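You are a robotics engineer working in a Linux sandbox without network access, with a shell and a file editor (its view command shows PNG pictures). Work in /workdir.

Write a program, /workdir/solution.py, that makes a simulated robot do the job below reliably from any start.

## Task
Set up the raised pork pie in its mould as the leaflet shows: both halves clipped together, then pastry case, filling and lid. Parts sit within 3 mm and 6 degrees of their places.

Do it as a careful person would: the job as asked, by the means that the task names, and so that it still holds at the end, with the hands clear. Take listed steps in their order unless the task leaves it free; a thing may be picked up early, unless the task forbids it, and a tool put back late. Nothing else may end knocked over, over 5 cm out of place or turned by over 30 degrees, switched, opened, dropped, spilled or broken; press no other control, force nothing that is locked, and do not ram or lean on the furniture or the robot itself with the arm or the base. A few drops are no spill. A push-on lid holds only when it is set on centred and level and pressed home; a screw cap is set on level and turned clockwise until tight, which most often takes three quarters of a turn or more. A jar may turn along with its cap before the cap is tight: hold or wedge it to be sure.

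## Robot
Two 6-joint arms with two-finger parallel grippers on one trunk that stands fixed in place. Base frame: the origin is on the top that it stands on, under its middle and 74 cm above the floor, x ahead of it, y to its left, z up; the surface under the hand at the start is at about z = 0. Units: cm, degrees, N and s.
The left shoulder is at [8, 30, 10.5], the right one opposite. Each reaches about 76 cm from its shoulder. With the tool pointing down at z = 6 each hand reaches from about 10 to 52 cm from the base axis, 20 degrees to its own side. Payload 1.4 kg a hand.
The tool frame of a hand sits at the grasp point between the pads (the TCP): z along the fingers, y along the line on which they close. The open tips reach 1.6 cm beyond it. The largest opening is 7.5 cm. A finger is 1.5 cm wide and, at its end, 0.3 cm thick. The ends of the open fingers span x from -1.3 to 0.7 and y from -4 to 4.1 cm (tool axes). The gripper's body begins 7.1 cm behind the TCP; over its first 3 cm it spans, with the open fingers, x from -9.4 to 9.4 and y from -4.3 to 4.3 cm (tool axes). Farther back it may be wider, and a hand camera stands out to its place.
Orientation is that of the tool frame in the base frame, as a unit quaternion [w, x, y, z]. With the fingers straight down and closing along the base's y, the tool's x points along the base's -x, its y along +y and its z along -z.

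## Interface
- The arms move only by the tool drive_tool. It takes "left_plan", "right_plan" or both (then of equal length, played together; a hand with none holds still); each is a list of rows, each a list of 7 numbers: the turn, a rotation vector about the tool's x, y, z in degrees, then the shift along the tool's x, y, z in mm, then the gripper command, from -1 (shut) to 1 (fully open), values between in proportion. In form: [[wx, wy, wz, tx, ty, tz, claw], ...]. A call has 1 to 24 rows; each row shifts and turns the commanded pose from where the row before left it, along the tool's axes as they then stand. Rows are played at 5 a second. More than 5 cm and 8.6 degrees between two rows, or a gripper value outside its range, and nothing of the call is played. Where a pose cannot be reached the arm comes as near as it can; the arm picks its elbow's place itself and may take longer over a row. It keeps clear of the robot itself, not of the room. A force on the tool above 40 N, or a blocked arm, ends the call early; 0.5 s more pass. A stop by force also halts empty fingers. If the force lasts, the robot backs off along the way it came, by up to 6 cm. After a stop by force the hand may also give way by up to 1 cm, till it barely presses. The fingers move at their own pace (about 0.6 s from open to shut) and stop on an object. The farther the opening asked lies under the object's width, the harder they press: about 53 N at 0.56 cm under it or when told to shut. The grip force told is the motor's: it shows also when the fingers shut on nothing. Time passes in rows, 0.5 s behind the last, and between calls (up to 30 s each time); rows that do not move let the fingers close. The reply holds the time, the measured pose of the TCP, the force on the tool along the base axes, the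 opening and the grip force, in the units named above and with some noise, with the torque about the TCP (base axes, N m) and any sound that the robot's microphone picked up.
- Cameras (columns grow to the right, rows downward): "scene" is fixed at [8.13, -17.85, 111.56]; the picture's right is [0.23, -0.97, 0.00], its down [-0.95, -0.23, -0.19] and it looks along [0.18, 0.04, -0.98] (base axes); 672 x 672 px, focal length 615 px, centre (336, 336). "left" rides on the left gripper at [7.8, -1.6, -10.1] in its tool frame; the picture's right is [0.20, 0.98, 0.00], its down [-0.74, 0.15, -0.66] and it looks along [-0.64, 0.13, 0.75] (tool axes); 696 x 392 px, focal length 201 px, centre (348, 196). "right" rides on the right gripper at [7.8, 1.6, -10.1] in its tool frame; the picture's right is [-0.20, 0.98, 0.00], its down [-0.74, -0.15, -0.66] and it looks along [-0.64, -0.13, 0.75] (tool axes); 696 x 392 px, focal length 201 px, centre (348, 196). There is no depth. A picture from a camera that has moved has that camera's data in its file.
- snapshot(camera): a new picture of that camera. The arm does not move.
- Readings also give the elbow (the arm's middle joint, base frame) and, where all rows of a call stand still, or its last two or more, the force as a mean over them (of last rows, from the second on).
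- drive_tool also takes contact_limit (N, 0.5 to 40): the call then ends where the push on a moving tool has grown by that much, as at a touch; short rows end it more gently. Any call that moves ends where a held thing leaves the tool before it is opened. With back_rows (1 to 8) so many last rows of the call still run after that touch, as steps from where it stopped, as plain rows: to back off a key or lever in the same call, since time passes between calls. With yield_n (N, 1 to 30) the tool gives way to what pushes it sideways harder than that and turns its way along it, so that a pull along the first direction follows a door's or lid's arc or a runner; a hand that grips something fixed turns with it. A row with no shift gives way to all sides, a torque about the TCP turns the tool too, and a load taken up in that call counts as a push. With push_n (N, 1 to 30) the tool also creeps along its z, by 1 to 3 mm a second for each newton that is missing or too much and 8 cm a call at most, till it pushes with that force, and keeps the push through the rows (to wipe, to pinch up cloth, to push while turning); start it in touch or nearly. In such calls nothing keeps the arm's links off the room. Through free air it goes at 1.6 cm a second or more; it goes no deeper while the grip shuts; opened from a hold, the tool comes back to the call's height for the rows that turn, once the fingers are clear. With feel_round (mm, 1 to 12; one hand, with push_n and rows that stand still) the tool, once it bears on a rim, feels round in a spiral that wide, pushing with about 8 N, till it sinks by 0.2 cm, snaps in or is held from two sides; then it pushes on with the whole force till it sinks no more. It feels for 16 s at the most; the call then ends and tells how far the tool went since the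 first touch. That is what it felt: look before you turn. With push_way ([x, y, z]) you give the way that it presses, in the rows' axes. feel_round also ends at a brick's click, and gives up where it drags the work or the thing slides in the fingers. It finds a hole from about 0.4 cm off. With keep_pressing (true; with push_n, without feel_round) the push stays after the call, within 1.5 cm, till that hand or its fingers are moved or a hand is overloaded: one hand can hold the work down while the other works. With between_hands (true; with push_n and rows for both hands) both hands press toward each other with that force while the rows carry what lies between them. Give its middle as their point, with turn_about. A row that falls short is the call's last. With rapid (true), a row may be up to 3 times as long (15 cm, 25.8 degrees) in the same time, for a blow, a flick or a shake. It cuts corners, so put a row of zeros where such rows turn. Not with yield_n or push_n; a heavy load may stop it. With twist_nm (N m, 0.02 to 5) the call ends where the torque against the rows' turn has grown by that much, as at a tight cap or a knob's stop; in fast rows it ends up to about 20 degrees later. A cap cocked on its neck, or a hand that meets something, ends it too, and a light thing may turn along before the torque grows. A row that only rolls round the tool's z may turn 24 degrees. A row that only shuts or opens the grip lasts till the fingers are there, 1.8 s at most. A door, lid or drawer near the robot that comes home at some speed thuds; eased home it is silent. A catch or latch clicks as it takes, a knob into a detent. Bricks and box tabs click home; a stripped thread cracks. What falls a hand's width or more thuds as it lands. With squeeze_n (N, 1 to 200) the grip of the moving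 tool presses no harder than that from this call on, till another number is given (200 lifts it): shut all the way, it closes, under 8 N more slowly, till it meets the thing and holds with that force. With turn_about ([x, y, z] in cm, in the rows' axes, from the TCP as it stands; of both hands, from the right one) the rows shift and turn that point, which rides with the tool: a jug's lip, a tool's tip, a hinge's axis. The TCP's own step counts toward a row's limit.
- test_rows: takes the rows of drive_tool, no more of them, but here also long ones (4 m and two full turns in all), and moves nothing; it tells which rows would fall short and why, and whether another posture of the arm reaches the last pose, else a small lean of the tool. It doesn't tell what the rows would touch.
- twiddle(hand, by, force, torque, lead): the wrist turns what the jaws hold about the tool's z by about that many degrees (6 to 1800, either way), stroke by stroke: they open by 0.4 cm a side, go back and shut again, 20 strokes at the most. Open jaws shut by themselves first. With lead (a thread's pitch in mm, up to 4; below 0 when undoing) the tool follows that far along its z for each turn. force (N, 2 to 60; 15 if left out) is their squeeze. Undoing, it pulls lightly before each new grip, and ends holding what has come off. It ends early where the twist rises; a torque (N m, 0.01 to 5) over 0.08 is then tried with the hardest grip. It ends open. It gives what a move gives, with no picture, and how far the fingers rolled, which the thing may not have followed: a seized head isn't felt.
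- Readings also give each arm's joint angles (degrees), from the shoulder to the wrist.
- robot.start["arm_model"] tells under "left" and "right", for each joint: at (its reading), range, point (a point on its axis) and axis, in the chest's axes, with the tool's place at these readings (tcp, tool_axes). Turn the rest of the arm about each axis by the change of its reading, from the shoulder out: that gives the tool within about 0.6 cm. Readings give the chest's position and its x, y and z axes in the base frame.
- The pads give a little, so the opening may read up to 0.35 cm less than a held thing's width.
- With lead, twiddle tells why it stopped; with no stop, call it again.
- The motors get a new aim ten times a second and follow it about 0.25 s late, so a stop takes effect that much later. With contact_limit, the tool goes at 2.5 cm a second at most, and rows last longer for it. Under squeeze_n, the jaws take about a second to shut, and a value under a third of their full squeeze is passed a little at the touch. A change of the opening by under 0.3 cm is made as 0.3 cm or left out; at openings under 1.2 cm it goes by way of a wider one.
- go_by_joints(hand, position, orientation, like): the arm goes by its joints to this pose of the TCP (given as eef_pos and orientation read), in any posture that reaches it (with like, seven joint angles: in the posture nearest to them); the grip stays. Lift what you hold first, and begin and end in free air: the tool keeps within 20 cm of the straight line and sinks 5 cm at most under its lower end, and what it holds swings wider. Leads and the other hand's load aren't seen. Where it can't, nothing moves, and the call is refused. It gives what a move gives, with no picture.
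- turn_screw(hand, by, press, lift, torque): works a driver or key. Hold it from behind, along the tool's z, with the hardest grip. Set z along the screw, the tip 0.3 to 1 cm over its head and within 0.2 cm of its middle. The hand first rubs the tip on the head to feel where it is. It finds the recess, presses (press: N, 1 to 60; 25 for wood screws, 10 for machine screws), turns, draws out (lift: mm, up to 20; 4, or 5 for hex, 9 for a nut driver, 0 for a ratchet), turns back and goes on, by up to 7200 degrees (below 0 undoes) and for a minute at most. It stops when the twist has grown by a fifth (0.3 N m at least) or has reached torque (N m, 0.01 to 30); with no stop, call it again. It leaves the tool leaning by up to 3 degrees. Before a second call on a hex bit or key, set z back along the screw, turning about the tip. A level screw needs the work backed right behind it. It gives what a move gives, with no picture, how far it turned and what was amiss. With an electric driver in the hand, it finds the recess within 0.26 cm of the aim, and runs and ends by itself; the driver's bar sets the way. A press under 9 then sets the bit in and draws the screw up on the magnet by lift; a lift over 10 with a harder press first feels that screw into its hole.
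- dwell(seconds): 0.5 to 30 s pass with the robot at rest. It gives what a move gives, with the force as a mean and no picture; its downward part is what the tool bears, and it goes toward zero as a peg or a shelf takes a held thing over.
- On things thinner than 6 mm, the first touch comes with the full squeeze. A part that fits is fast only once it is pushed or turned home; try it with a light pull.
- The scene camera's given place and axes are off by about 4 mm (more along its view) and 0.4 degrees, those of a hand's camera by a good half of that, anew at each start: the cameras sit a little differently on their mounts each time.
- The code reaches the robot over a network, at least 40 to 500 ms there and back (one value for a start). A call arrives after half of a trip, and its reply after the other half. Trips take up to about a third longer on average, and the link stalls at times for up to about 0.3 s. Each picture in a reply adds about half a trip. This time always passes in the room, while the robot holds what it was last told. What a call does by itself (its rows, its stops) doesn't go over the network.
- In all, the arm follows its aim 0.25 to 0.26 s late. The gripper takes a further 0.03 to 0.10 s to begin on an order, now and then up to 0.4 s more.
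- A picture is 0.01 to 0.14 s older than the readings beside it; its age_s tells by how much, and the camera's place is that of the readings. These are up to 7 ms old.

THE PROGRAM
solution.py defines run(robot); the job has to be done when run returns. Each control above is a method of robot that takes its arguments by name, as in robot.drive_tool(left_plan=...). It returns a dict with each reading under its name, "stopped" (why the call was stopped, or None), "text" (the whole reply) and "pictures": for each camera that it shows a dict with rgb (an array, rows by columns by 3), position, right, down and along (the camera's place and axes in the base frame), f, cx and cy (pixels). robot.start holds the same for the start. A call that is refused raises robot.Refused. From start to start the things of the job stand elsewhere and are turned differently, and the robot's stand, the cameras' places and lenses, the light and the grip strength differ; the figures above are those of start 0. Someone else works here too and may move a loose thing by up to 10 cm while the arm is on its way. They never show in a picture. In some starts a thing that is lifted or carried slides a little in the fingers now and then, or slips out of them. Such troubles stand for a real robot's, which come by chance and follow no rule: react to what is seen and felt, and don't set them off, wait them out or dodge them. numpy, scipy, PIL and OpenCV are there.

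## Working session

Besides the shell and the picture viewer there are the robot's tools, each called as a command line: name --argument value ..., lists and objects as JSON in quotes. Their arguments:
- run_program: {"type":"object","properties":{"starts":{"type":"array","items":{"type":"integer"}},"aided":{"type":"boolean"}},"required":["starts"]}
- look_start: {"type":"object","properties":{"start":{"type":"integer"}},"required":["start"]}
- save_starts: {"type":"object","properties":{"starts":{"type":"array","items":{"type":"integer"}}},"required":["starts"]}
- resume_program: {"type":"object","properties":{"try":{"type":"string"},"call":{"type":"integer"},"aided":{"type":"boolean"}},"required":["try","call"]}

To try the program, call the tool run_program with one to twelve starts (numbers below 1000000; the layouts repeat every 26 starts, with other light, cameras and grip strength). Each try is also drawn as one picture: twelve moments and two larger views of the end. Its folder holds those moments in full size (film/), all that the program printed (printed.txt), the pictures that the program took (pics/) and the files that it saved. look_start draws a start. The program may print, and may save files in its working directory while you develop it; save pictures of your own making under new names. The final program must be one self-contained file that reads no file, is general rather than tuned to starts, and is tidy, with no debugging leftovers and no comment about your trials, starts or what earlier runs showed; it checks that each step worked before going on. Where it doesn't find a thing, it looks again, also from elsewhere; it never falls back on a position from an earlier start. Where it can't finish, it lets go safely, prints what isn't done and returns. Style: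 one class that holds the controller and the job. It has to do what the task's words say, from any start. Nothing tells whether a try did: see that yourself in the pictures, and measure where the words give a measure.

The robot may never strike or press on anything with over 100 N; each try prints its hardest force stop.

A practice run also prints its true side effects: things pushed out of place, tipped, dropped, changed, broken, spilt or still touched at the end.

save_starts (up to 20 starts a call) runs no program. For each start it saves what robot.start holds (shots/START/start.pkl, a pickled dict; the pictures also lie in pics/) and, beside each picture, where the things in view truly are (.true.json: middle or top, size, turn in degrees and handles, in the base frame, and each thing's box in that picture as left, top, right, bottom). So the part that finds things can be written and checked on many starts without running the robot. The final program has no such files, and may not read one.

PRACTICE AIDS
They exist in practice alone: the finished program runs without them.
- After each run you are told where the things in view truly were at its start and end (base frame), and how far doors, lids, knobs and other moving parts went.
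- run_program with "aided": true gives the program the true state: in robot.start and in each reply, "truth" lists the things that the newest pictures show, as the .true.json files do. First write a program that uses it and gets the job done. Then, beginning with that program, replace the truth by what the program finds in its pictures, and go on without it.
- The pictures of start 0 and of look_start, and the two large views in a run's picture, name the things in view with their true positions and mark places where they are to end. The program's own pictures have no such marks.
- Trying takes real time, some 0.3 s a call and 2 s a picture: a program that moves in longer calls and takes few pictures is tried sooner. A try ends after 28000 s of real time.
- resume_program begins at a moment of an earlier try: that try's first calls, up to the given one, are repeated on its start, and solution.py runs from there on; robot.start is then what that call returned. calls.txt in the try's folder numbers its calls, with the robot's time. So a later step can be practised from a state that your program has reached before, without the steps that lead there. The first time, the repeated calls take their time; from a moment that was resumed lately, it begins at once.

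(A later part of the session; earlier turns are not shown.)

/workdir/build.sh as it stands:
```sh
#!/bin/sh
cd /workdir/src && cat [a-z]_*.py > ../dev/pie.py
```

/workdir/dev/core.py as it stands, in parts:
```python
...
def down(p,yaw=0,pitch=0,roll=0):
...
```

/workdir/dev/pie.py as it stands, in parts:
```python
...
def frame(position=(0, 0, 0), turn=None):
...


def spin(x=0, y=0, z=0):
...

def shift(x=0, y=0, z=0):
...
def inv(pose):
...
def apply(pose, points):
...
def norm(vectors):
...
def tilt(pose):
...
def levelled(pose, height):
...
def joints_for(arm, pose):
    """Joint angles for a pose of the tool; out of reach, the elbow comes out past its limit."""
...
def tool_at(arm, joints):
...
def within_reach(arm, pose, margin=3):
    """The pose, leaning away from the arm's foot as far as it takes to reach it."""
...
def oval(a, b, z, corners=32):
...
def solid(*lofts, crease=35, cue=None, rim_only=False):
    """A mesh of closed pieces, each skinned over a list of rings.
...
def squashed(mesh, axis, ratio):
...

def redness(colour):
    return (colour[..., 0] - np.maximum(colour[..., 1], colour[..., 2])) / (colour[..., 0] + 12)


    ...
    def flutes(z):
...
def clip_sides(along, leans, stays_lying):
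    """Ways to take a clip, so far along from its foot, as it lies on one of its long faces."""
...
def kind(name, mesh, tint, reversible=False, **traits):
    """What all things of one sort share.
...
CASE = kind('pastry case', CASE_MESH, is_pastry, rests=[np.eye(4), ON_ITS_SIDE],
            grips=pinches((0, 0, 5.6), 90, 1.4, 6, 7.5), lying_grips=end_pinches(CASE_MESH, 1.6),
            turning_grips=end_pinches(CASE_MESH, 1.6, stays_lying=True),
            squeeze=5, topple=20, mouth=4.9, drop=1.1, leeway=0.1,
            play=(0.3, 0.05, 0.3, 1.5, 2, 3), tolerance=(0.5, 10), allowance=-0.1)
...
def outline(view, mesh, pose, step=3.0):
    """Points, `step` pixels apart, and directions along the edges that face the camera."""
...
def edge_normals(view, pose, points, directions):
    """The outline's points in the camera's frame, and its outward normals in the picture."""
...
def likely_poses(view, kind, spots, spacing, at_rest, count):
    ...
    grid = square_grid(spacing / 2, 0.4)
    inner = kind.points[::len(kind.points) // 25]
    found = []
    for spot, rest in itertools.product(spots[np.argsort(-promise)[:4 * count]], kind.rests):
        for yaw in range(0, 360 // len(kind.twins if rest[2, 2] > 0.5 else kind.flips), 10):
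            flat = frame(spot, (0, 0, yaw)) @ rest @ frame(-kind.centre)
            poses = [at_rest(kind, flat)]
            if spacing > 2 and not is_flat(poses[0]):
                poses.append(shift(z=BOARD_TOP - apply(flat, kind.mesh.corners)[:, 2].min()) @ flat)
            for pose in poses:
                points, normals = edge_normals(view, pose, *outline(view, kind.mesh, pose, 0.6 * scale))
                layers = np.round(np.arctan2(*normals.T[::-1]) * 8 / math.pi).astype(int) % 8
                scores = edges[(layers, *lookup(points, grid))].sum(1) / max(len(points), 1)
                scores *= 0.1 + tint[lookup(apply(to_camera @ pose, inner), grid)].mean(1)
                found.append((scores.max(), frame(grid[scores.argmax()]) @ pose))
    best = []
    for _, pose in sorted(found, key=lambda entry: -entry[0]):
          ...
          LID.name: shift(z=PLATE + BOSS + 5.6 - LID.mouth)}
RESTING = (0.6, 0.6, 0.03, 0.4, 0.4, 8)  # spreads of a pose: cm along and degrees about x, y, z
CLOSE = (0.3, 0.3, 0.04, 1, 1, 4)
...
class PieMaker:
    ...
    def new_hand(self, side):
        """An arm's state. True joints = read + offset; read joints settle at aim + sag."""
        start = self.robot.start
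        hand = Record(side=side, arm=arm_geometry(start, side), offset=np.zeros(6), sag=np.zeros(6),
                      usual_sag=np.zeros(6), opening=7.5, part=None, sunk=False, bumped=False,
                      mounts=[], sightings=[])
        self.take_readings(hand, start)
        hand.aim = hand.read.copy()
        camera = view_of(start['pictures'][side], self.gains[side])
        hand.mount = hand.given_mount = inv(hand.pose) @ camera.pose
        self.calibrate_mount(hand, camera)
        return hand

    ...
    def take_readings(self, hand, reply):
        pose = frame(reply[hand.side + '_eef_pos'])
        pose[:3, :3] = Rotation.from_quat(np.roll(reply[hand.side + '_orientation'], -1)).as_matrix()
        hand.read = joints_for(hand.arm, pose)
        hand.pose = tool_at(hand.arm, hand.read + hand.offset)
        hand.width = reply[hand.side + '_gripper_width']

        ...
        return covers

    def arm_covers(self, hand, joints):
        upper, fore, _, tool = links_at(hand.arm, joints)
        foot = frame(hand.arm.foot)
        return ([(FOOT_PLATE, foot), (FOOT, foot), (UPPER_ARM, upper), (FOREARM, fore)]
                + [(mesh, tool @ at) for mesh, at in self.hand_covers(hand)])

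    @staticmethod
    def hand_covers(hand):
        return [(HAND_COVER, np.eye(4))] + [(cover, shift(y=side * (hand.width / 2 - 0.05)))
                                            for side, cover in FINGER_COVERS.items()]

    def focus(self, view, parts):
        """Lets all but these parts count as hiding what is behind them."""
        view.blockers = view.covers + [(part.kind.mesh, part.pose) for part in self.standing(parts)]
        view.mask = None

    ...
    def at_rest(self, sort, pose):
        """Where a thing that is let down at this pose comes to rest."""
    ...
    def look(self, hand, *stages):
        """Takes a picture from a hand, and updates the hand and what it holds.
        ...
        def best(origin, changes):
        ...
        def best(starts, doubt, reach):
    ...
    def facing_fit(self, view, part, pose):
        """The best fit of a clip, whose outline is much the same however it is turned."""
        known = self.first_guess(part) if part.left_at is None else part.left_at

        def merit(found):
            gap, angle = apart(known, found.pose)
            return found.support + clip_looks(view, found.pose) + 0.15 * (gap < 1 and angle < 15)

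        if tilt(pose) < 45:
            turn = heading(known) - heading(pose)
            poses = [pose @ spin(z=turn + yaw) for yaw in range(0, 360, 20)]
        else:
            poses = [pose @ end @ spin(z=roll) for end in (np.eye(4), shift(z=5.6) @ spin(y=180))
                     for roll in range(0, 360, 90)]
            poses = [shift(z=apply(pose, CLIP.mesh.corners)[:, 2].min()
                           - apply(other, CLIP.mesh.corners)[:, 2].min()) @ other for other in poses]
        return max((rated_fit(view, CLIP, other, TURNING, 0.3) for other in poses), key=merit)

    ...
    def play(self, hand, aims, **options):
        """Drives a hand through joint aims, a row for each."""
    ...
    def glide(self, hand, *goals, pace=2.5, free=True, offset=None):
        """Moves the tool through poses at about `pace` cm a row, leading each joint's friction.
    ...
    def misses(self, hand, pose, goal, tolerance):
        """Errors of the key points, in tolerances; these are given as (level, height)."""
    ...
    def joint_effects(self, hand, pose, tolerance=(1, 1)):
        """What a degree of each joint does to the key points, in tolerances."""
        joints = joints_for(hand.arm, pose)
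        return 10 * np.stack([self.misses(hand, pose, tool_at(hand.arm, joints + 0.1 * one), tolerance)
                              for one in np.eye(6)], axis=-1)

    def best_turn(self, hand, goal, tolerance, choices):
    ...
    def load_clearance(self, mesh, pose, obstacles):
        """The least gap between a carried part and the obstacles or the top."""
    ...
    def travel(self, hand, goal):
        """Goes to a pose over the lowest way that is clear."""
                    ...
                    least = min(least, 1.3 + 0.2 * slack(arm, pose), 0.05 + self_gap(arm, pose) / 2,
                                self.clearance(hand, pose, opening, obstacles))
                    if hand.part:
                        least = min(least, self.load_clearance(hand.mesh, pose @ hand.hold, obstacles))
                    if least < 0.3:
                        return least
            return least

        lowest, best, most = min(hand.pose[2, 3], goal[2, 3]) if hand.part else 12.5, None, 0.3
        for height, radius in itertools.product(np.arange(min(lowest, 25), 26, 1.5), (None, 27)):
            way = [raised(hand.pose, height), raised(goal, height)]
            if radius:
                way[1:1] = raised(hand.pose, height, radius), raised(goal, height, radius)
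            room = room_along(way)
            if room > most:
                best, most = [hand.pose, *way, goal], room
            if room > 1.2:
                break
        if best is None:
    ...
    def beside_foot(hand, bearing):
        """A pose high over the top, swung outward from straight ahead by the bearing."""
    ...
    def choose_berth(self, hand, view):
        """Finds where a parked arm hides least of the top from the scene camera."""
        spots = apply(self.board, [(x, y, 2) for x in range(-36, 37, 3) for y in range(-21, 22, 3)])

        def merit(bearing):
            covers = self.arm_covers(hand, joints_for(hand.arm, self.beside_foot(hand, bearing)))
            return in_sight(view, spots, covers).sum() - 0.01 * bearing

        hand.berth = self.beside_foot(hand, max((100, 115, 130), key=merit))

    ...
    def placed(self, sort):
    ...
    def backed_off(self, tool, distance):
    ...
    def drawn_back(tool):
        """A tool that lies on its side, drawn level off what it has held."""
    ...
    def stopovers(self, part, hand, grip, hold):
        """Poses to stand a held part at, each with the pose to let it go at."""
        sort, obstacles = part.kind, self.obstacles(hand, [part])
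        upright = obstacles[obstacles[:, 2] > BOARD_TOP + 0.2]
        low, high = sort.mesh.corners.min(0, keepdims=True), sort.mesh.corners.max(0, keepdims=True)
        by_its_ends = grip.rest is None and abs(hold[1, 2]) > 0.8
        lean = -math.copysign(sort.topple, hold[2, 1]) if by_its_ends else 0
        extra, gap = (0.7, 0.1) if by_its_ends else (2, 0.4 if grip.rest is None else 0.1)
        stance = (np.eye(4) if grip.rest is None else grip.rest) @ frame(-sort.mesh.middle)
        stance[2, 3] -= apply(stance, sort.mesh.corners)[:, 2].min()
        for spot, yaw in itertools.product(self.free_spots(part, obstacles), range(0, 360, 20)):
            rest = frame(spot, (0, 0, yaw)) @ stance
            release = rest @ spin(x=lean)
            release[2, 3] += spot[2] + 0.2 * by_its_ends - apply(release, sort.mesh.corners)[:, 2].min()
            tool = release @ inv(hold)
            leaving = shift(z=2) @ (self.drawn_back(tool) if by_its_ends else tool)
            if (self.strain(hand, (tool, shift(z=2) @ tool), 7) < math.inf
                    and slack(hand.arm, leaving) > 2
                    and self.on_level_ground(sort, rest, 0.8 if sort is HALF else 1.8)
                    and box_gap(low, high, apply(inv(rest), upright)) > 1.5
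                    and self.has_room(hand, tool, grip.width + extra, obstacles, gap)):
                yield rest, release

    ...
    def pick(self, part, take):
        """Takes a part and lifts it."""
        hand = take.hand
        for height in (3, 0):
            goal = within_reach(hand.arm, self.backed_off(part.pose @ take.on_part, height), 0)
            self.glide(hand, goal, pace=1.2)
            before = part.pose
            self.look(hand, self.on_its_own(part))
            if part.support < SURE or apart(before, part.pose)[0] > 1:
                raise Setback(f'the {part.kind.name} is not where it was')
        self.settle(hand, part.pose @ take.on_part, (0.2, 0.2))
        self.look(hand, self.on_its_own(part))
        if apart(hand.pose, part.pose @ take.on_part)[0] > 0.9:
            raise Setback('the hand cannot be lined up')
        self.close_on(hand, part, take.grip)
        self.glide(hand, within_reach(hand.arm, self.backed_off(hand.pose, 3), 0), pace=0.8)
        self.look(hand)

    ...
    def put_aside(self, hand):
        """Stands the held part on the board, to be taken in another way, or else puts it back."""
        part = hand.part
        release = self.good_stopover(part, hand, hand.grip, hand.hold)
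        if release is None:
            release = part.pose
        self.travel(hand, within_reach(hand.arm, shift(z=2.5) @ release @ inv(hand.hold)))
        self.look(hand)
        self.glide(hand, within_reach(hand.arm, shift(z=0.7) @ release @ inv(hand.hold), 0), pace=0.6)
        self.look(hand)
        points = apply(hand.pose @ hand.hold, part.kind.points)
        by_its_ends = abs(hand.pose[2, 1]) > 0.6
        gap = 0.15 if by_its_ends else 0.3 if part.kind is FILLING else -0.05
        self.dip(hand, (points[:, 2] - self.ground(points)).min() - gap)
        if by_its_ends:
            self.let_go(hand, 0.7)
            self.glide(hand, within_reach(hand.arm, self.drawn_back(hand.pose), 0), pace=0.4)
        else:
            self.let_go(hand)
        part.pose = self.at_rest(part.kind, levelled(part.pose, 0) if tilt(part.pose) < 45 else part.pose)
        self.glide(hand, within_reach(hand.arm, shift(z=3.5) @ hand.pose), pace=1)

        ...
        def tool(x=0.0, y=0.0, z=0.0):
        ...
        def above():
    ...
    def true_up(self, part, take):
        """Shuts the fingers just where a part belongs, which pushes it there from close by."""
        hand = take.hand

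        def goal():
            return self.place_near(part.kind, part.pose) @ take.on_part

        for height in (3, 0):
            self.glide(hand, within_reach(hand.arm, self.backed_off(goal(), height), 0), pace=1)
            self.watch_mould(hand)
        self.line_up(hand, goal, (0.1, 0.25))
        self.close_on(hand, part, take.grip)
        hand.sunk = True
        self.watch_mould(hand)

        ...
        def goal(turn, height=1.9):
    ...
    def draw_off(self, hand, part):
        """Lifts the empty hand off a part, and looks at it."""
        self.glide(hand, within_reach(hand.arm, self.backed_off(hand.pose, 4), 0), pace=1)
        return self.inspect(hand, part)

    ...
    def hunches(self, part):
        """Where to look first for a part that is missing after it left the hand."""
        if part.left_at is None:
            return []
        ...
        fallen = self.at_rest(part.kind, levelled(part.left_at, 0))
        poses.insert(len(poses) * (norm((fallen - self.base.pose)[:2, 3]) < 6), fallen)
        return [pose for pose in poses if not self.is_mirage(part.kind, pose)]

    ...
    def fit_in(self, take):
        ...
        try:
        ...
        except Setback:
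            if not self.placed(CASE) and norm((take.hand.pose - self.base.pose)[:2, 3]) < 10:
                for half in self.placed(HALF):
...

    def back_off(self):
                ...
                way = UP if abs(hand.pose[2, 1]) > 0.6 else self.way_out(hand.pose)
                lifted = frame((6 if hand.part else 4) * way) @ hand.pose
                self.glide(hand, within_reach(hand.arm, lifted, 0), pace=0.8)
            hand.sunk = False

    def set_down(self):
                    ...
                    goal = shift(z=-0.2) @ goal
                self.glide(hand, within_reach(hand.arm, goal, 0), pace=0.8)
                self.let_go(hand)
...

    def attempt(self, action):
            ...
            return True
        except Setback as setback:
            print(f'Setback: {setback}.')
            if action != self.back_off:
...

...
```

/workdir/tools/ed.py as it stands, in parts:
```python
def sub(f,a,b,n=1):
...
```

```bash
cd /workdir && cp -r src /tmp/src_ctx14a && awk 'length>100 {print FILENAME":"FNR": "$0}' src/*.py; cat tools/ed.py; cat stub.py; sed -n 1,200p dev/harness.py
```

```text
src/b_shapes.py:146:         return np.where(np.arange(48)[:, None] % 2, oval(4.32, 2.92, z, 48), oval(4.59, 3.19, z, 48))
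src/b_shapes.py:150:                  [oval(r, r, z, 6) for r, z in [(0.97, 1.3), (0.97, 2.8), (0.64, 2.8), (0.64, 1.31)]],
src/b_shapes.py:186:     """How much nearer the gripper's body and its camera may come to the arm's upper link or foot."""
src/b_shapes.py:309:             lying_grips=[grip for grip in clip_sides(4.5, (-37, -32), False) if grip.pose[2, 2] < 0],
src/c_vision.py:159:         strays = [inv(mover.pivot) @ mover.pose @ inv(mover.guess) @ mover.pivot for mover in movers]
src/c_vision.py:245:                 points, normals = edge_normals(view, pose, *outline(view, kind.mesh, pose, 0.6 * scale))
src/d_see.py:27: NEAR, FAR, EXACT = (3, 2, 1.5, 1, 1, 1), (8, 6, 4, 3, 2, 1.5, 1, 1, 1), (1.5, 1, 1)  # edge searches, px
src/d_see.py:68:         pose[:3, :3] = Rotation.from_quat(np.roll(reply[hand.side + '_orientation'], -1)).as_matrix()
src/d_see.py:81:         heights += REST * (norm(apply(inv(self.board @ LID_REST), points)[..., :2] / (3.6, 2.2)) < 1)
src/d_see.py:97:             covers += self.arm_covers(hand, hand.read + hand.offset)[:3 if hand is looking else None]
src/d_see.py:130:         guesses = [frame((*centre, 0), (0, 0, angle + turn)) @ shift(x=x, y=y) for turn in (0, -4, 4)
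src/d_see.py:337:         if unsure > 0.5 and self.base.pose is not None and norm((hand.pose - self.base.pose)[:2, 3]) < 11:
src/d_see.py:382:             hand.mesh = squashed(sort.mesh, hand.grasp[1, :3], (hand.width + 0.08) / hand.grip.width)
src/d_see.py:402:         twists = [dict(twist=sign * turn) for turn in np.diag(sort.play[3:]) for sign in (1.3, -1.3)]
src/d_see.py:427:         """The best fit of a part that is in its place, where it is half hidden, or perched above."""
src/d_see.py:432:             return max(fits, key=lambda found: found.support * found.tinted * min(found.shown, 0.35))
src/d_see.py:434:         starts = [place @ shift(x, y) for x, y in ((0, 0), (0.3, 0), (-0.3, 0), (0, 0.3), (0, -0.3))]
src/d_see.py:442:         perched = best([part.pose] + [shift(z=up) @ down.pose for up in (0.7, 1.5, 2.5)], LOOSE, 0.4)
src/d_see.py:475:                            - apply(other, CLIP.mesh.corners)[:, 2].min()) @ other for other in poses]
src/e_move.py:52:             telling = (np.abs(way) > 0.95) & (aims[-1] > JOINT_LOW + 1) & (aims[-1] < JOINT_HIGH - 1)
src/e_move.py:97:         return 10 * np.stack([self.misses(hand, pose, tool_at(hand.arm, joints + 0.1 * one), tolerance)
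src/e_move.py:224:                         least = min(least, self.load_clearance(hand.mesh, pose @ hand.hold, obstacles))
src/f_plan.py:114:             release[2, 3] += spot[2] + 0.2 * by_its_ends - apply(release, sort.mesh.corners)[:, 2].min()
src/g_job.py:94:         self.glide(hand, within_reach(hand.arm, shift(z=0.7) @ release @ inv(hand.hold), 0), pace=0.6)
src/g_job.py:105:         part.pose = self.at_rest(part.kind, levelled(part.pose, 0) if tilt(part.pose) < 45 else part.pose)
src/g_job.py:123:             flanges = apply(inv(tool() @ hand.hold) @ hand.pose @ hand.hold, [(6, 0, 0), (-6, 0, 0)])
src/g_job.py:222:             x, y = max(((inv(self.base.pose) @ one.pose)[:2, 3] for one in [part, *self.placed(CASE)]),
def sub(f,a,b,n=1):
    s=open(f).read();assert s.count(a)>=1,(f,a);open(f,'w').write(s.replace(a,b) if n==0 else s.replace(a,b,n))
def between(f,a,b,new):
    s=open(f).read();i=s.index(a);j=s.index(b,i) if b else len(s);open(f,'w').write(s[:i]+new+s[j:])
A,B,C,D,E,F,G=['/workdir/src/'+n+'.py' for n in 'a_geometry b_shapes c_vision d_see e_move f_plan g_job'.split()];H='/workdir/dev/harness.py'
import sys
sys.path.insert(0,'/workdir/dev')
import harness
def run(robot): harness.go(robot)
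"""dev only: records replies, logs what the controller does, saves overlays."""
import pickle,traceback,time,os,zlib,json
from dbg import *
import pie
class Rec:
    def __init__(s,robot):s.r=robot;s.start=robot.start;s.Refused=robot.Refused;s.drop=None;s.calls=[];s.truth=robot.start.get('truth');s.last=robot.start
    def __getattr__(s,n):
        def f(**k):
            key=[q for q in k if q.endswith('_plan')]
            drop=n=='drive_tool' and s.drop is not None and s.drop[0]-len(k[key[0]])<=0
            if n=='drive_tool' and s.drop is not None:
                s.drop[0]-=len(k[key[0]])
                if drop:
                    for row in k[key[0]][-3:]:row[6]=s.drop[1]
                    s.drop=None
            r=getattr(s.r,n)(**k)
            if drop:r=dict(r);r['stopped']='injected: the held thing left the tool'
            s.calls.append((n,k,r));s.truth=r.get('truth') or s.truth
            if 'clock' in r:s.last=r
            return r
        return f
class Replay:
    class Refused(Exception):pass
    def __init__(s,path):s.start,s.log=pickle.load(open(path,'rb'));s.i=0
    def __getattr__(s,n):
        def f(**k):
            if s.i>=len(s.log):raise SystemExit('end of log')
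            m,k0,r=s.log[s.i];s.i+=1
            if m!=n or k.get('camera')!=k0.get('camera'):raise SystemExit(f'diverged at {s.i}')
            return r
        return f
def f6(T):return '[%.2f %.2f %.2f|%.1f %.1f %.1f]'%(*T[:3,3],*rotvec(T))
def nm(p):return p.kind.name.split()[1]
class Dev(pie.PieMaker):
    def __init__(s,robot,out='.'):
        s.out=out;s.f=open(out+'/dev.log','w');s.depth=0;s.n=0;s.states=[];os.makedirs(out+'/ov',exist_ok=True);super().__init__(robot);s.cfg=json.load(open('/workdir/dev/inject.json'));s.rng=np.random.default_rng(zlib.crc32(robot.start['pictures']['scene']['rgb'].tobytes()))
    def say(s,*a):print('%3d'%len(s.robot.calls),' '*s.depth,*a,file=s.f,flush=True)
    def save(s,v,items,text):
        v=pie.Record(**{**vars(v),'mask':None});k=len(s.robot.calls);cv2.imwrite(f'{s.out}/ov/{k:03d}.jpg',draw(v,items,2,None,f'{k} {text}')[...,::-1],[1,92])
    def look(s,hand,*stages):
        before=hand.pose;s.view=None;watched=[p for ps,*_ in stages for p in ps];g=hand.part and hand.grasp
        try:return super().look(hand,*stages)
        finally:
            v=s.view;t=f'look {hand.side[0]} fix {norm(hand.pose[:3,3]-before[:3,3]):.2f} brd {s.bs:.2f}';T=s.robot.truth
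            def err(kind,pose):
                e=T and vs_truth(s,pie.Record(kind=kind,pose=pose),T)
                return ' e(%.1f %.1f %.1f %.0f %d/%d)'%(*e[0],e[1],*e[2]) if e else ''
            items=[(BOARD,s.board,(0,255,255))]+[(p.kind.mesh,p.pose) for p in watched if p.pose is not None]
            if hand.part:
                t+=f' held {hand.support:.2f} at {f6(inv(s.base.pose)@hand.pose@hand.hold)}{err(hand.part.kind,hand.pose@hand.hold)} Fz{s.robot.last[hand.side+"_force"][2]}';items.append((hand.mesh,hand.pose@hand.hold,(0,0,255)))
                if hand.grasp is not g:t+=' SLID'+f6(hand.grasp@inv(g)) if sum(apart(hand.grasp,g))>.02 else ''
            for p in watched:
                if p.pose is None:continue
                q=inv(s.base.pose if p.placed else s.board)@p.pose
                t+=f' {nm(p)} {getattr(p,"support",0):.2f}/{getattr(p,"shown",0):.1f}[%.2f %.2f %.1f]'%(*q[:2,3],heading(q))+(err(p.kind,p.pose) if not hand.part and p is watched[-1] else '')
            s.say(t)
            if v is not None:s.save(v,items,'')
            s.states.append(dict(call=len(s.robot.calls),side=hand.side,cam=hand.pose@hand.mount,tool=hand.pose,width=hand.width,board=s.board,held=hand.part and (nm(hand.part),hand.pose@hand.hold),grasp=g,parts=[(nm(p),p.pose,p.placed) for p in s.standing()]))
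    def snapshot(s,c):s.view=super().snapshot(c);return s.view
    bs=0
    def register(s,*a,**k):r=super().register(*a,**k);s.bs=r.support;return r
    def inspect(s,hand,part):
        r=super().inspect(hand,part);e=s.robot.truth and vs_truth(s,part,s.robot.truth)
        s.say('inspect',nm(part),'%.2f'%s.rating,f6(inv(s.board)@part.pose),'e(%.1f %.1f %.1f %.0f %d/%d)'%(*e[0],e[1],*e[2]) if e else '');s.save(s.view,[(BOARD,s.board,(0,255,255)),(part.kind.mesh,part.pose)],'inspect');return r
    def seated_fit(s,v,p):r=super().seated_fit(v,p);s.rating=r.rating;p.support=r.support;return r
    def resting_fit(s,*a):r=super().resting_fit(*a);s.rating=r.rating;return r
    def check_unmoved(s,v,p):
        super().check_unmoved(v,p);s.say(' unmoved' if p.placed else 'DOUBT moved',nm(p),'s%.2f'%p.support,f6(inv(s.base.pose)@p.pose))
    def take_stock(s,v):
        super().take_stock(v);t=[]
        for p in [s.base]+s.parts:
            if p.placed or any(p is h.part for h in s.hands):continue
            e=p.pose is not None and s.robot.truth and vs_truth(s,p,s.robot.truth)
            if p.pose is None:t.append(nm(p)+' MISSING')
            elif e and (norm(e[0])>1.4 or abs(e[1])>8 or abs(e[2][0]-e[2][1])>9):t.append(f'{nm(p)} off {e[0].round(0)} {e[1]:.0f} {e[2]}')
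        s.say('stock',*t);s.save(v,[(BOARD,s.board,(0,255,255))]+[(p.kind.mesh,p.pose) for p in s.standing()],'stock')
    def choose_take(s,part):
        t=super().choose_take(part)
        if not t:s.say('take',nm(part),'NONE');return t
        s.say('take',nm(part),t.hand.side,'%.1f'%t.cost,f6(t.on_part@POINTING_DOWN),'TRUE-UP' if t.truing else 'aside' if t.seat is None else '',joints_for(t.hand.arm,part.pose@t.on_part).round());return t
    def nudge(s,hand,turn,*a,**k):
        r=hand.read;super().nudge(hand,turn,*a,**k);s.say(' nudge',' '.join('J%d %.2f(%+.2f)'%(i+1,turn[i],hand.read[i]-r[i]-turn[i]) for i in range(6) if turn[i] or abs(hand.read[i]-r[i])>.15))
    def glide(s,hand,*goals,**k):
        super().glide(hand,*goals,**k);s.say(' glide',hand.side[0],len(goals),goals[-1][:3,3].round(),'miss',hand.pose[:3,3]-goals[-1][:3,3])
    def set_fingers(s,hand,o,*a,**k):
        super().set_fingers(hand,o,*a,**k);s.say('fingers',round(o,2),'->',hand.width,s.robot.last[hand.side+'_grasp_force'],'N')
    def pinch_rim(s,hand,turns):
        s.say('PINCH',np.round(turns),f6(inv(s.base.pose)@s.parts[5].pose),f6(inv(s.base.pose)@s.parts[4].pose),'TRUE',true_on_base(s.robot.truth));super().pinch_rim(hand,turns)
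    def back_off(s):
        import sys;s.setbacks+=1;s.say('SETBACK',sys.exc_info()[1]);super().back_off()
    def check_stay(s,v,part):
        super().check_stay(v,part)
        if not part.placed:s.say('DOUBT stay',nm(part))
    def is_seated(s,part):
        r=super().is_seated(part)
        if s.is_at_mould(part):s.say('SEATED',nm(part),part.placed,'s%.2f'%getattr(part,'support',0),'%.2f %.1f'%s.misfit(part),f6(inv(s.base.pose)@part.pose),'TRUE',true_on_base(s.robot.truth))
        return r
    def sweep(s,hand,stops):
        k=hand.part and nm(hand.part)
        if k and s.cfg.get(k) and tilt(hand.pose@hand.hold)<30 and hand.grip.rest is None and any(hand.grip is g for g in hand.part.kind.grips):
            s.cfg[k]-=1;s.inject=s.rng.uniform(*s.cfg.get('frac',(.3,1)))
        super().sweep(hand,stops)
    inject=0
    def step(s):
        if s.setbacks>=s.cfg.get('max',7):raise RuntimeError('too many setbacks')
        if s.cfg.get('until') and s.to_do() and nm(s.next_part())==s.cfg['until']:raise RuntimeError('far enough')
        super().step()
    setbacks=0
    def hunt(s,part):
        s.say('HUNT',nm(part));s.setbacks+=2;super().hunt(part)
    def facing_fit(s,v,part,pose):
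        r=super().facing_fit(v,part,pose);s.say(' facing','x',r.pose[:3,0].round(1),'z',r.pose[:3,2].round(1),'s%.2f'%r.support);return r
    def play(s,hand,aims,**k):
        if s.inject:
            aims=aims[:max(4,int(len(aims)*s.inject))];s.say('INJECT',nm(hand.part),'%.2f'%s.inject);s.inject=0;s.setbacks-=1
            if len(aims)%24 in(1,2):aims=aims[:-2]
            s.robot.drop=[len(aims),min(1,(hand.grip.width+1.5)/3.75-1)]
            try:super().play(hand,aims,**k)
            finally:hand.aim=np.clip(aims[-1],JOINT_LOW+1,JOINT_HIGH-1)
        super().play(hand,aims,**k)
        for line in s.robot.last['text'].split('\n'):
            if any(w in line.lower() for w in('sound','heard','microphone','short','click','thud')):s.say('!!',line[:200])
def go(robot,out='.',main=None):
    r=Rec(robot);m=Dev(r,out)
    try:main(m) if main else m.run()
    except Exception as e:
        m.say(traceback.format_exc());print('FAILED',repr(e)[:300])
    finally:
        if not isinstance(robot,Replay):pickle.dump((r.start,r.calls),open(out+'/calls.pkl','wb'))
        pickle.dump(m.states,open(out+'/states.pkl','wb'))
```

```bash
cd /workdir && PYTHONPATH=tools python3 - <<'EOF'
from ed import *
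sub(B,"""        return np.where(np.arange(48)[:, None] % 2, oval(4.32, 2.92, z, 48), oval(4.59, 3.19, z, 48))

    return solid([oval(3.8, 2.4, 0, 48), oval(3.8, 2.4, 0.7, 48), flutes(0.7), flutes(1.3),
                  oval(0.5, 0.5, 1.3, 48)],
                 [oval(r, r, z, 6) for r, z in [(0.97, 1.3), (0.97, 2.8), (0.64, 2.8), (0.64, 1.31)]],
                 crease=80)
""","""        dented = np.arange(48)[:, None] % 2
        return np.where(dented, oval(4.32, 2.92, z, 48), oval(4.59, 3.19, z, 48))

    disc = [oval(3.8, 2.4, 0, 48), oval(3.8, 2.4, 0.7, 48), flutes(0.7), flutes(1.3),
            oval(0.5, 0.5, 1.3, 48)]
    chimney = [oval(r, r, z, 6) for r, z in [(0.97, 1.3), (0.97, 2.8), (0.64, 2.8), (0.64, 1.31)]]
    return solid(disc, chimney, crease=80)
""")
sub(B,'''"""How much nearer the gripper's body and its camera may come to the arm's upper link or foot."""''','''"""How much nearer the gripper and its camera may come to the arm's upper link or foot."""''')
sub(B,"""            lying_grips=[grip for grip in clip_sides(4.5, (-37, -32), False) if grip.pose[2, 2] < 0],
""","""            lying_grips=[grip for grip in clip_sides(4.5, (-37, -32), False)
                         if grip.pose[2, 2] < 0],
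""")
sub(C,"""        strays = [inv(mover.pivot) @ mover.pose @ inv(mover.guess) @ mover.pivot for mover in movers]
""","""        strays = [inv(one.pivot) @ one.pose @ inv(one.guess) @ one.pivot for one in movers]
""")
sub(C,"""                points, normals = edge_normals(view, pose, *outline(view, kind.mesh, pose, 0.6 * scale))
""","""                rim = outline(view, kind.mesh, pose, 0.6 * scale)
                points, normals = edge_normals(view, pose, *rim)
""")
sub(D,"""NEAR, FAR, EXACT = (3, 2, 1.5, 1, 1, 1), (8, 6, 4, 3, 2, 1.5, 1, 1, 1), (1.5, 1, 1)  # edge searches, px
""","""EXACT = (1.5, 1, 1)  # edge searches: their reach in pixels, round by round
NEAR = (3, 2, 1.5, 1, 1, 1)
FAR = (8, 6, 4, *NEAR)
""")
sub(D,"""        pose = frame(reply[hand.side + '_eef_pos'])
        pose[:3, :3] = Rotation.from_quat(np.roll(reply[hand.side + '_orientation'], -1)).as_matrix()
""","""        pose, orientation = frame(reply[hand.side + '_eef_pos']), reply[hand.side + '_orientation']
        pose[:3, :3] = Rotation.from_quat(np.roll(orientation, -1)).as_matrix()
""")
sub(D,"""        heights += REST * (norm(apply(inv(self.board @ LID_REST), points)[..., :2] / (3.6, 2.2)) < 1)
""","""        on_rest = apply(inv(self.board @ LID_REST), points)[..., :2]
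        heights += REST * (norm(on_rest / (3.6, 2.2)) < 1)
""")
sub(D,"""            covers += self.arm_covers(hand, hand.read + hand.offset)[:3 if hand is looking else None]
""","""            pieces = self.arm_covers(hand, hand.read + hand.offset)
            covers += pieces[:3] if hand is looking else pieces
""")
sub(D,"""        guesses = [frame((*centre, 0), (0, 0, angle + turn)) @ shift(x=x, y=y) for turn in (0, -4, 4)
""","""        guesses = [frame((*centre, 0), (0, 0, angle + turn)) @ shift(x, y) for turn in (0, -4, 4)
""")
sub(D,"""        if unsure > 0.5 and self.base.pose is not None and norm((hand.pose - self.base.pose)[:2, 3]) < 11:
""","""        if unsure > 0.5 and self.is_over_base(hand.pose, 11):
""")
sub(D,"""    @staticmethod
    def locate(hand, pose):""","""    def is_over_base(self, pose, radius):
        return self.base.pose is not None and norm((pose - self.base.pose)[:2, 3]) < radius

    @staticmethod
    def locate(hand, pose):""")
sub(G,"norm((fallen - self.base.pose)[:2, 3]) < 6), fallen)","self.is_over_base(fallen, 6)), fallen)")
sub(G,"poses.insert(len(poses) * (self.is_over_base(fallen, 6)), fallen)","poses.insert(len(poses) if self.is_over_base(fallen, 6) else 0, fallen)")
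sub(G,"norm((take.hand.pose - self.base.pose)[:2, 3]) < 10:","self.is_over_base(take.hand.pose, 10):")
sub(D,"""            hand.mesh = squashed(sort.mesh, hand.grasp[1, :3], (hand.width + 0.08) / hand.grip.width)
""","""            ratio = (hand.width + 0.08) / hand.grip.width
            hand.mesh = squashed(sort.mesh, hand.grasp[1, :3], ratio)
""")
sub(D,"""        twists = [dict(twist=sign * turn) for turn in np.diag(sort.play[3:]) for sign in (1.3, -1.3)]
""","""        twists = [dict(twist=way * turn) for turn in np.diag(sort.play[3:]) for way in (1.3, -1.3)]
""")
sub(D,'''"""The best fit of a part that is in its place, where it is half hidden, or perched above."""''','''"""The best fit of a part that is half hidden in its place, or perched above it."""''')
sub(D,"""            return max(fits, key=lambda found: found.support * found.tinted * min(found.shown, 0.35))

        starts = [place @ shift(x, y) for x, y in ((0, 0), (0.3, 0), (-0.3, 0), (0, 0.3), (0, -0.3))]
""","""            return max(fits, key=lambda one: one.support * one.tinted * min(one.shown, 0.35))

        starts = [place @ shift(*by) for by in ((0, 0), (0.3, 0), (-0.3, 0), (0, 0.3), (0, -0.3))]
""")
sub(D,"""        perched = best([part.pose] + [shift(z=up) @ down.pose for up in (0.7, 1.5, 2.5)], LOOSE, 0.4)
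""","""        starts = [shift(z=up) @ down.pose for up in (0.7, 1.5, 2.5)]
        perched = best([part.pose, *starts], LOOSE, 0.4)
""")
sub(D,"""            poses = [shift(z=apply(pose, CLIP.mesh.corners)[:, 2].min()
                           - apply(other, CLIP.mesh.corners)[:, 2].min()) @ other for other in poses]
""","""            poses = [set_on(CLIP.mesh, other, lowest(CLIP.mesh, pose)) for other in poses]
""")
sub(B,"""def redness(colour):""",'''def lowest(mesh, pose):
    return apply(pose, mesh.corners)[:, 2].min()


def set_on(mesh, pose, height):
    """The pose, raised or lowered till the lowest corner is at this height."""
    return shift(z=height - lowest(mesh, pose)) @ pose


def redness(colour):''')
sub(C,"""poses.append(shift(z=BOARD_TOP - apply(flat, kind.mesh.corners)[:, 2].min()) @ flat)""","""poses.append(set_on(kind.mesh, flat, BOARD_TOP))""")
sub(F,"""        stance = (np.eye(4) if grip.rest is None else grip.rest) @ frame(-sort.mesh.middle)
        stance[2, 3] -= apply(stance, sort.mesh.corners)[:, 2].min()
""","""        stance = (np.eye(4) if grip.rest is None else grip.rest) @ frame(-sort.mesh.middle)
""")
sub(F,"""            rest = frame(spot, (0, 0, yaw)) @ stance
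            release = rest @ spin(x=lean)
            release[2, 3] += spot[2] + 0.2 * by_its_ends - apply(release, sort.mesh.corners)[:, 2].min()
""","""            rest = set_on(sort.mesh, frame(spot, (0, 0, yaw)) @ stance, spot[2])
            release = set_on(sort.mesh, rest @ spin(x=lean), spot[2] + 0.2 * by_its_ends)
""")
sub(E,"""            telling = (np.abs(way) > 0.95) & (aims[-1] > JOINT_LOW + 1) & (aims[-1] < JOINT_HIGH - 1)
            sag = hand.sag + 0.7 * telling * (hand.read - target)
""","""            in_range = (aims[-1] > JOINT_LOW + 1) & (aims[-1] < JOINT_HIGH - 1)
            sag = hand.sag + 0.7 * (in_range & (np.abs(way) > 0.95)) * (hand.read - target)
""")
sub(E,"""        joints = joints_for(hand.arm, pose)
        return 10 * np.stack([self.misses(hand, pose, tool_at(hand.arm, joints + 0.1 * one), tolerance)
                              for one in np.eye(6)], axis=-1)
""","""        turned = [tool_at(hand.arm, joints_for(hand.arm, pose) + 0.1 * one) for one in np.eye(6)]
        return 10 * np.stack([self.misses(hand, pose, tool, tolerance) for tool in turned], axis=-1)
""")
sub(E,"""                        least = min(least, self.load_clearance(hand.mesh, pose @ hand.hold, obstacles))
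""","""                        load = pose @ hand.hold
                        least = min(least, self.load_clearance(hand.mesh, load, obstacles))
""")
sub(E,"""        lowest, best, most = min(hand.pose[2, 3], goal[2, 3]) if hand.part else 12.5, None, 0.3
        for height, radius in itertools.product(np.arange(min(lowest, 25), 26, 1.5), (None, 27)):
""","""        floor, best, most = min(hand.pose[2, 3], goal[2, 3], 25) if hand.part else 12.5, None, 0.3
        for height, radius in itertools.product(np.arange(floor, 26, 1.5), (None, 27)):
""")
sub(G,"""        self.travel(hand, within_reach(hand.arm, shift(z=2.5) @ release @ inv(hand.hold)))
        self.look(hand)
        self.glide(hand, within_reach(hand.arm, shift(z=0.7) @ release @ inv(hand.hold), 0), pace=0.6)
""","""        self.travel(hand, within_reach(hand.arm, shift(z=2.5) @ release @ inv(hand.hold)))
        self.look(hand)
        self.move_to(hand, shift(z=0.7) @ release @ inv(hand.hold), pace=0.6)
""")
sub(G,"""            self.glide(hand, within_reach(hand.arm, self.drawn_back(hand.pose), 0), pace=0.4)
""","""            self.move_to(hand, self.drawn_back(hand.pose), pace=0.4)
""")
sub(G,"""        part.pose = self.at_rest(part.kind, levelled(part.pose, 0) if tilt(part.pose) < 45 else part.pose)
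""","""        landing = levelled(part.pose, 0) if tilt(part.pose) < 45 else part.pose
        part.pose = self.at_rest(part.kind, landing)
""")
sub(G,"""            goal = within_reach(hand.arm, self.backed_off(part.pose @ take.on_part, height), 0)
            self.glide(hand, goal, pace=1.2)
""","""            self.move_to(hand, self.backed_off(part.pose @ take.on_part, height), pace=1.2)
""")
sub(G,"self.glide(hand, within_reach(hand.arm, self.backed_off(hand.pose, 3), 0), pace=0.8)","self.move_to(hand, self.backed_off(hand.pose, 3), pace=0.8)")
sub(G,"self.glide(hand, within_reach(hand.arm, self.backed_off(goal(), height), 0), pace=1)","self.move_to(hand, self.backed_off(goal(), height), pace=1)")
sub(G,"self.glide(hand, within_reach(hand.arm, self.backed_off(hand.pose, 4), 0), pace=1)","self.move_to(hand, self.backed_off(hand.pose, 4), pace=1)")
sub(G,"""                lifted = frame((6 if hand.part else 4) * way) @ hand.pose
                self.glide(hand, within_reach(hand.arm, lifted, 0), pace=0.8)
""","""                self.move_to(hand, frame((6 if hand.part else 4) * way) @ hand.pose, pace=0.8)
""")
sub(G,"self.glide(hand, within_reach(hand.arm, goal, 0), pace=0.8)","self.move_to(hand, goal, pace=0.8)")
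sub(E,"""    @staticmethod
    def key_points(hand, pose):""",'''    def move_to(self, hand, goal, pace):
        """Glides to a near pose, leaning the tool if that is out of reach."""
        self.glide(hand, within_reach(hand.arm, goal, margin=0), pace=pace)

    @staticmethod
    def key_points(hand, pose):''')
sub(G,"""            flanges = apply(inv(tool() @ hand.hold) @ hand.pose @ hand.hold, [(6, 0, 0), (-6, 0, 0)])
""","""            on_seat = inv(tool() @ hand.hold) @ hand.pose @ hand.hold
            flanges = apply(on_seat, [(6, 0, 0), (-6, 0, 0)])
""")
sub(G,"""            x, y = max(((inv(self.base.pose) @ one.pose)[:2, 3] for one in [part, *self.placed(CASE)]),
                       key=norm)
""","""            offsets = [(inv(self.base.pose) @ one.pose)[:2, 3] for one in [part, *self.placed(CASE)]]
            x, y = max(offsets, key=norm)
""")
sub(D,"""        hand.aim = hand.read.copy()
""","""        hand.aim, hand.berth = hand.read.copy(), self.beside_foot(hand, BERTHS[1])
""")
sub(E,"max((100, 115, 130), key=merit)","max(BERTHS, key=merit)")
sub(D,"""RESTING = (0.6""","""BERTHS = (100, 115, 130)  # bearings at which an arm may be parked
RESTING = (0.6""")
sub(G,"        except Setback as setback:\n","        except (Setback, np.linalg.LinAlgError) as setback:\n")
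EOF
awk 'length>100 {print FILENAME":"FNR": "$0}' src/*.py; grep -n "lowest" src/*.py
```

```text
src/g_job.py:223:             offsets = [(inv(self.base.pose) @ one.pose)[:2, 3] for one in [part, *self.placed(CASE)]]
src/b_shapes.py:79:def lowest(mesh, pose):
src/b_shapes.py:84:    """The pose, raised or lowered till the lowest corner is at this height."""
src/b_shapes.py:85:    return shift(z=height - lowest(mesh, pose)) @ pose
src/d_see.py:484:            poses = [set_on(CLIP.mesh, other, lowest(CLIP.mesh, pose)) for other in poses]
src/e_move.py:210:        """Goes to a pose over the lowest way that is clear."""
```

```bash
cd /workdir && PYTHONPATH=tools python3 - <<'EOF'
from ed import *
sub(G,"""            offsets = [(inv(self.base.pose) @ one.pose)[:2, 3] for one in [part, *self.placed(CASE)]]
            x, y = max(offsets, key=norm)
""","""            middles = [one.pose[:3, 3] for one in [part, *self.placed(CASE)]]
            x, y = max(apply(inv(self.base.pose), middles)[:, :2], key=norm)
""")
EOF
./build.sh; awk 'length>100 {print FILENAME":"FNR": "$0}' src/*.py; cd dev; export OMP_NUM_THREADS=1; time timeout 500 python3 t_plan.py 0 1 21 2>&1 | tail -30; cd ..; echo '{"max":30}' > dev/inject.json
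python3 - <<'EOF'
import ast,re
src=open('/workdir/dev/pie.py').read()
t=ast.parse(src)
names=set()
for n in ast.walk(t):
    if isinstance(n,(ast.FunctionDef,ast.ClassDef)):names.add(n.name)
for n in t.body:
    if isinstance(n,ast.Assign):
        for x in ast.walk(n.targets[0]):
            if isinstance(x,ast.Name):names.add(x.id)
for k in sorted(names):
    c=len(re.findall(r'\b'+k+r'\b',src))
    if c<2:print('unused',k)
EOF
```

```text
0 0s asks 0 half:r2 half:r2 clip:r3 clip:r3 case:r4 filling:r1* filling:r3 lid:r2
1 0s asks 0 half:l4 half:l2 clip:r2 clip:r1* clip:l3 case:r2 filling:r2 lid:r2
21 1s asks 0 half:l1* half:r2 half:r5 clip:r3 clip:r1* clip:l3 case:r4 filling:r1* filling:r3 lid:r2
unused __init__
real	0m2.180s
user	0m2.040s
sys	0m0.061s
```

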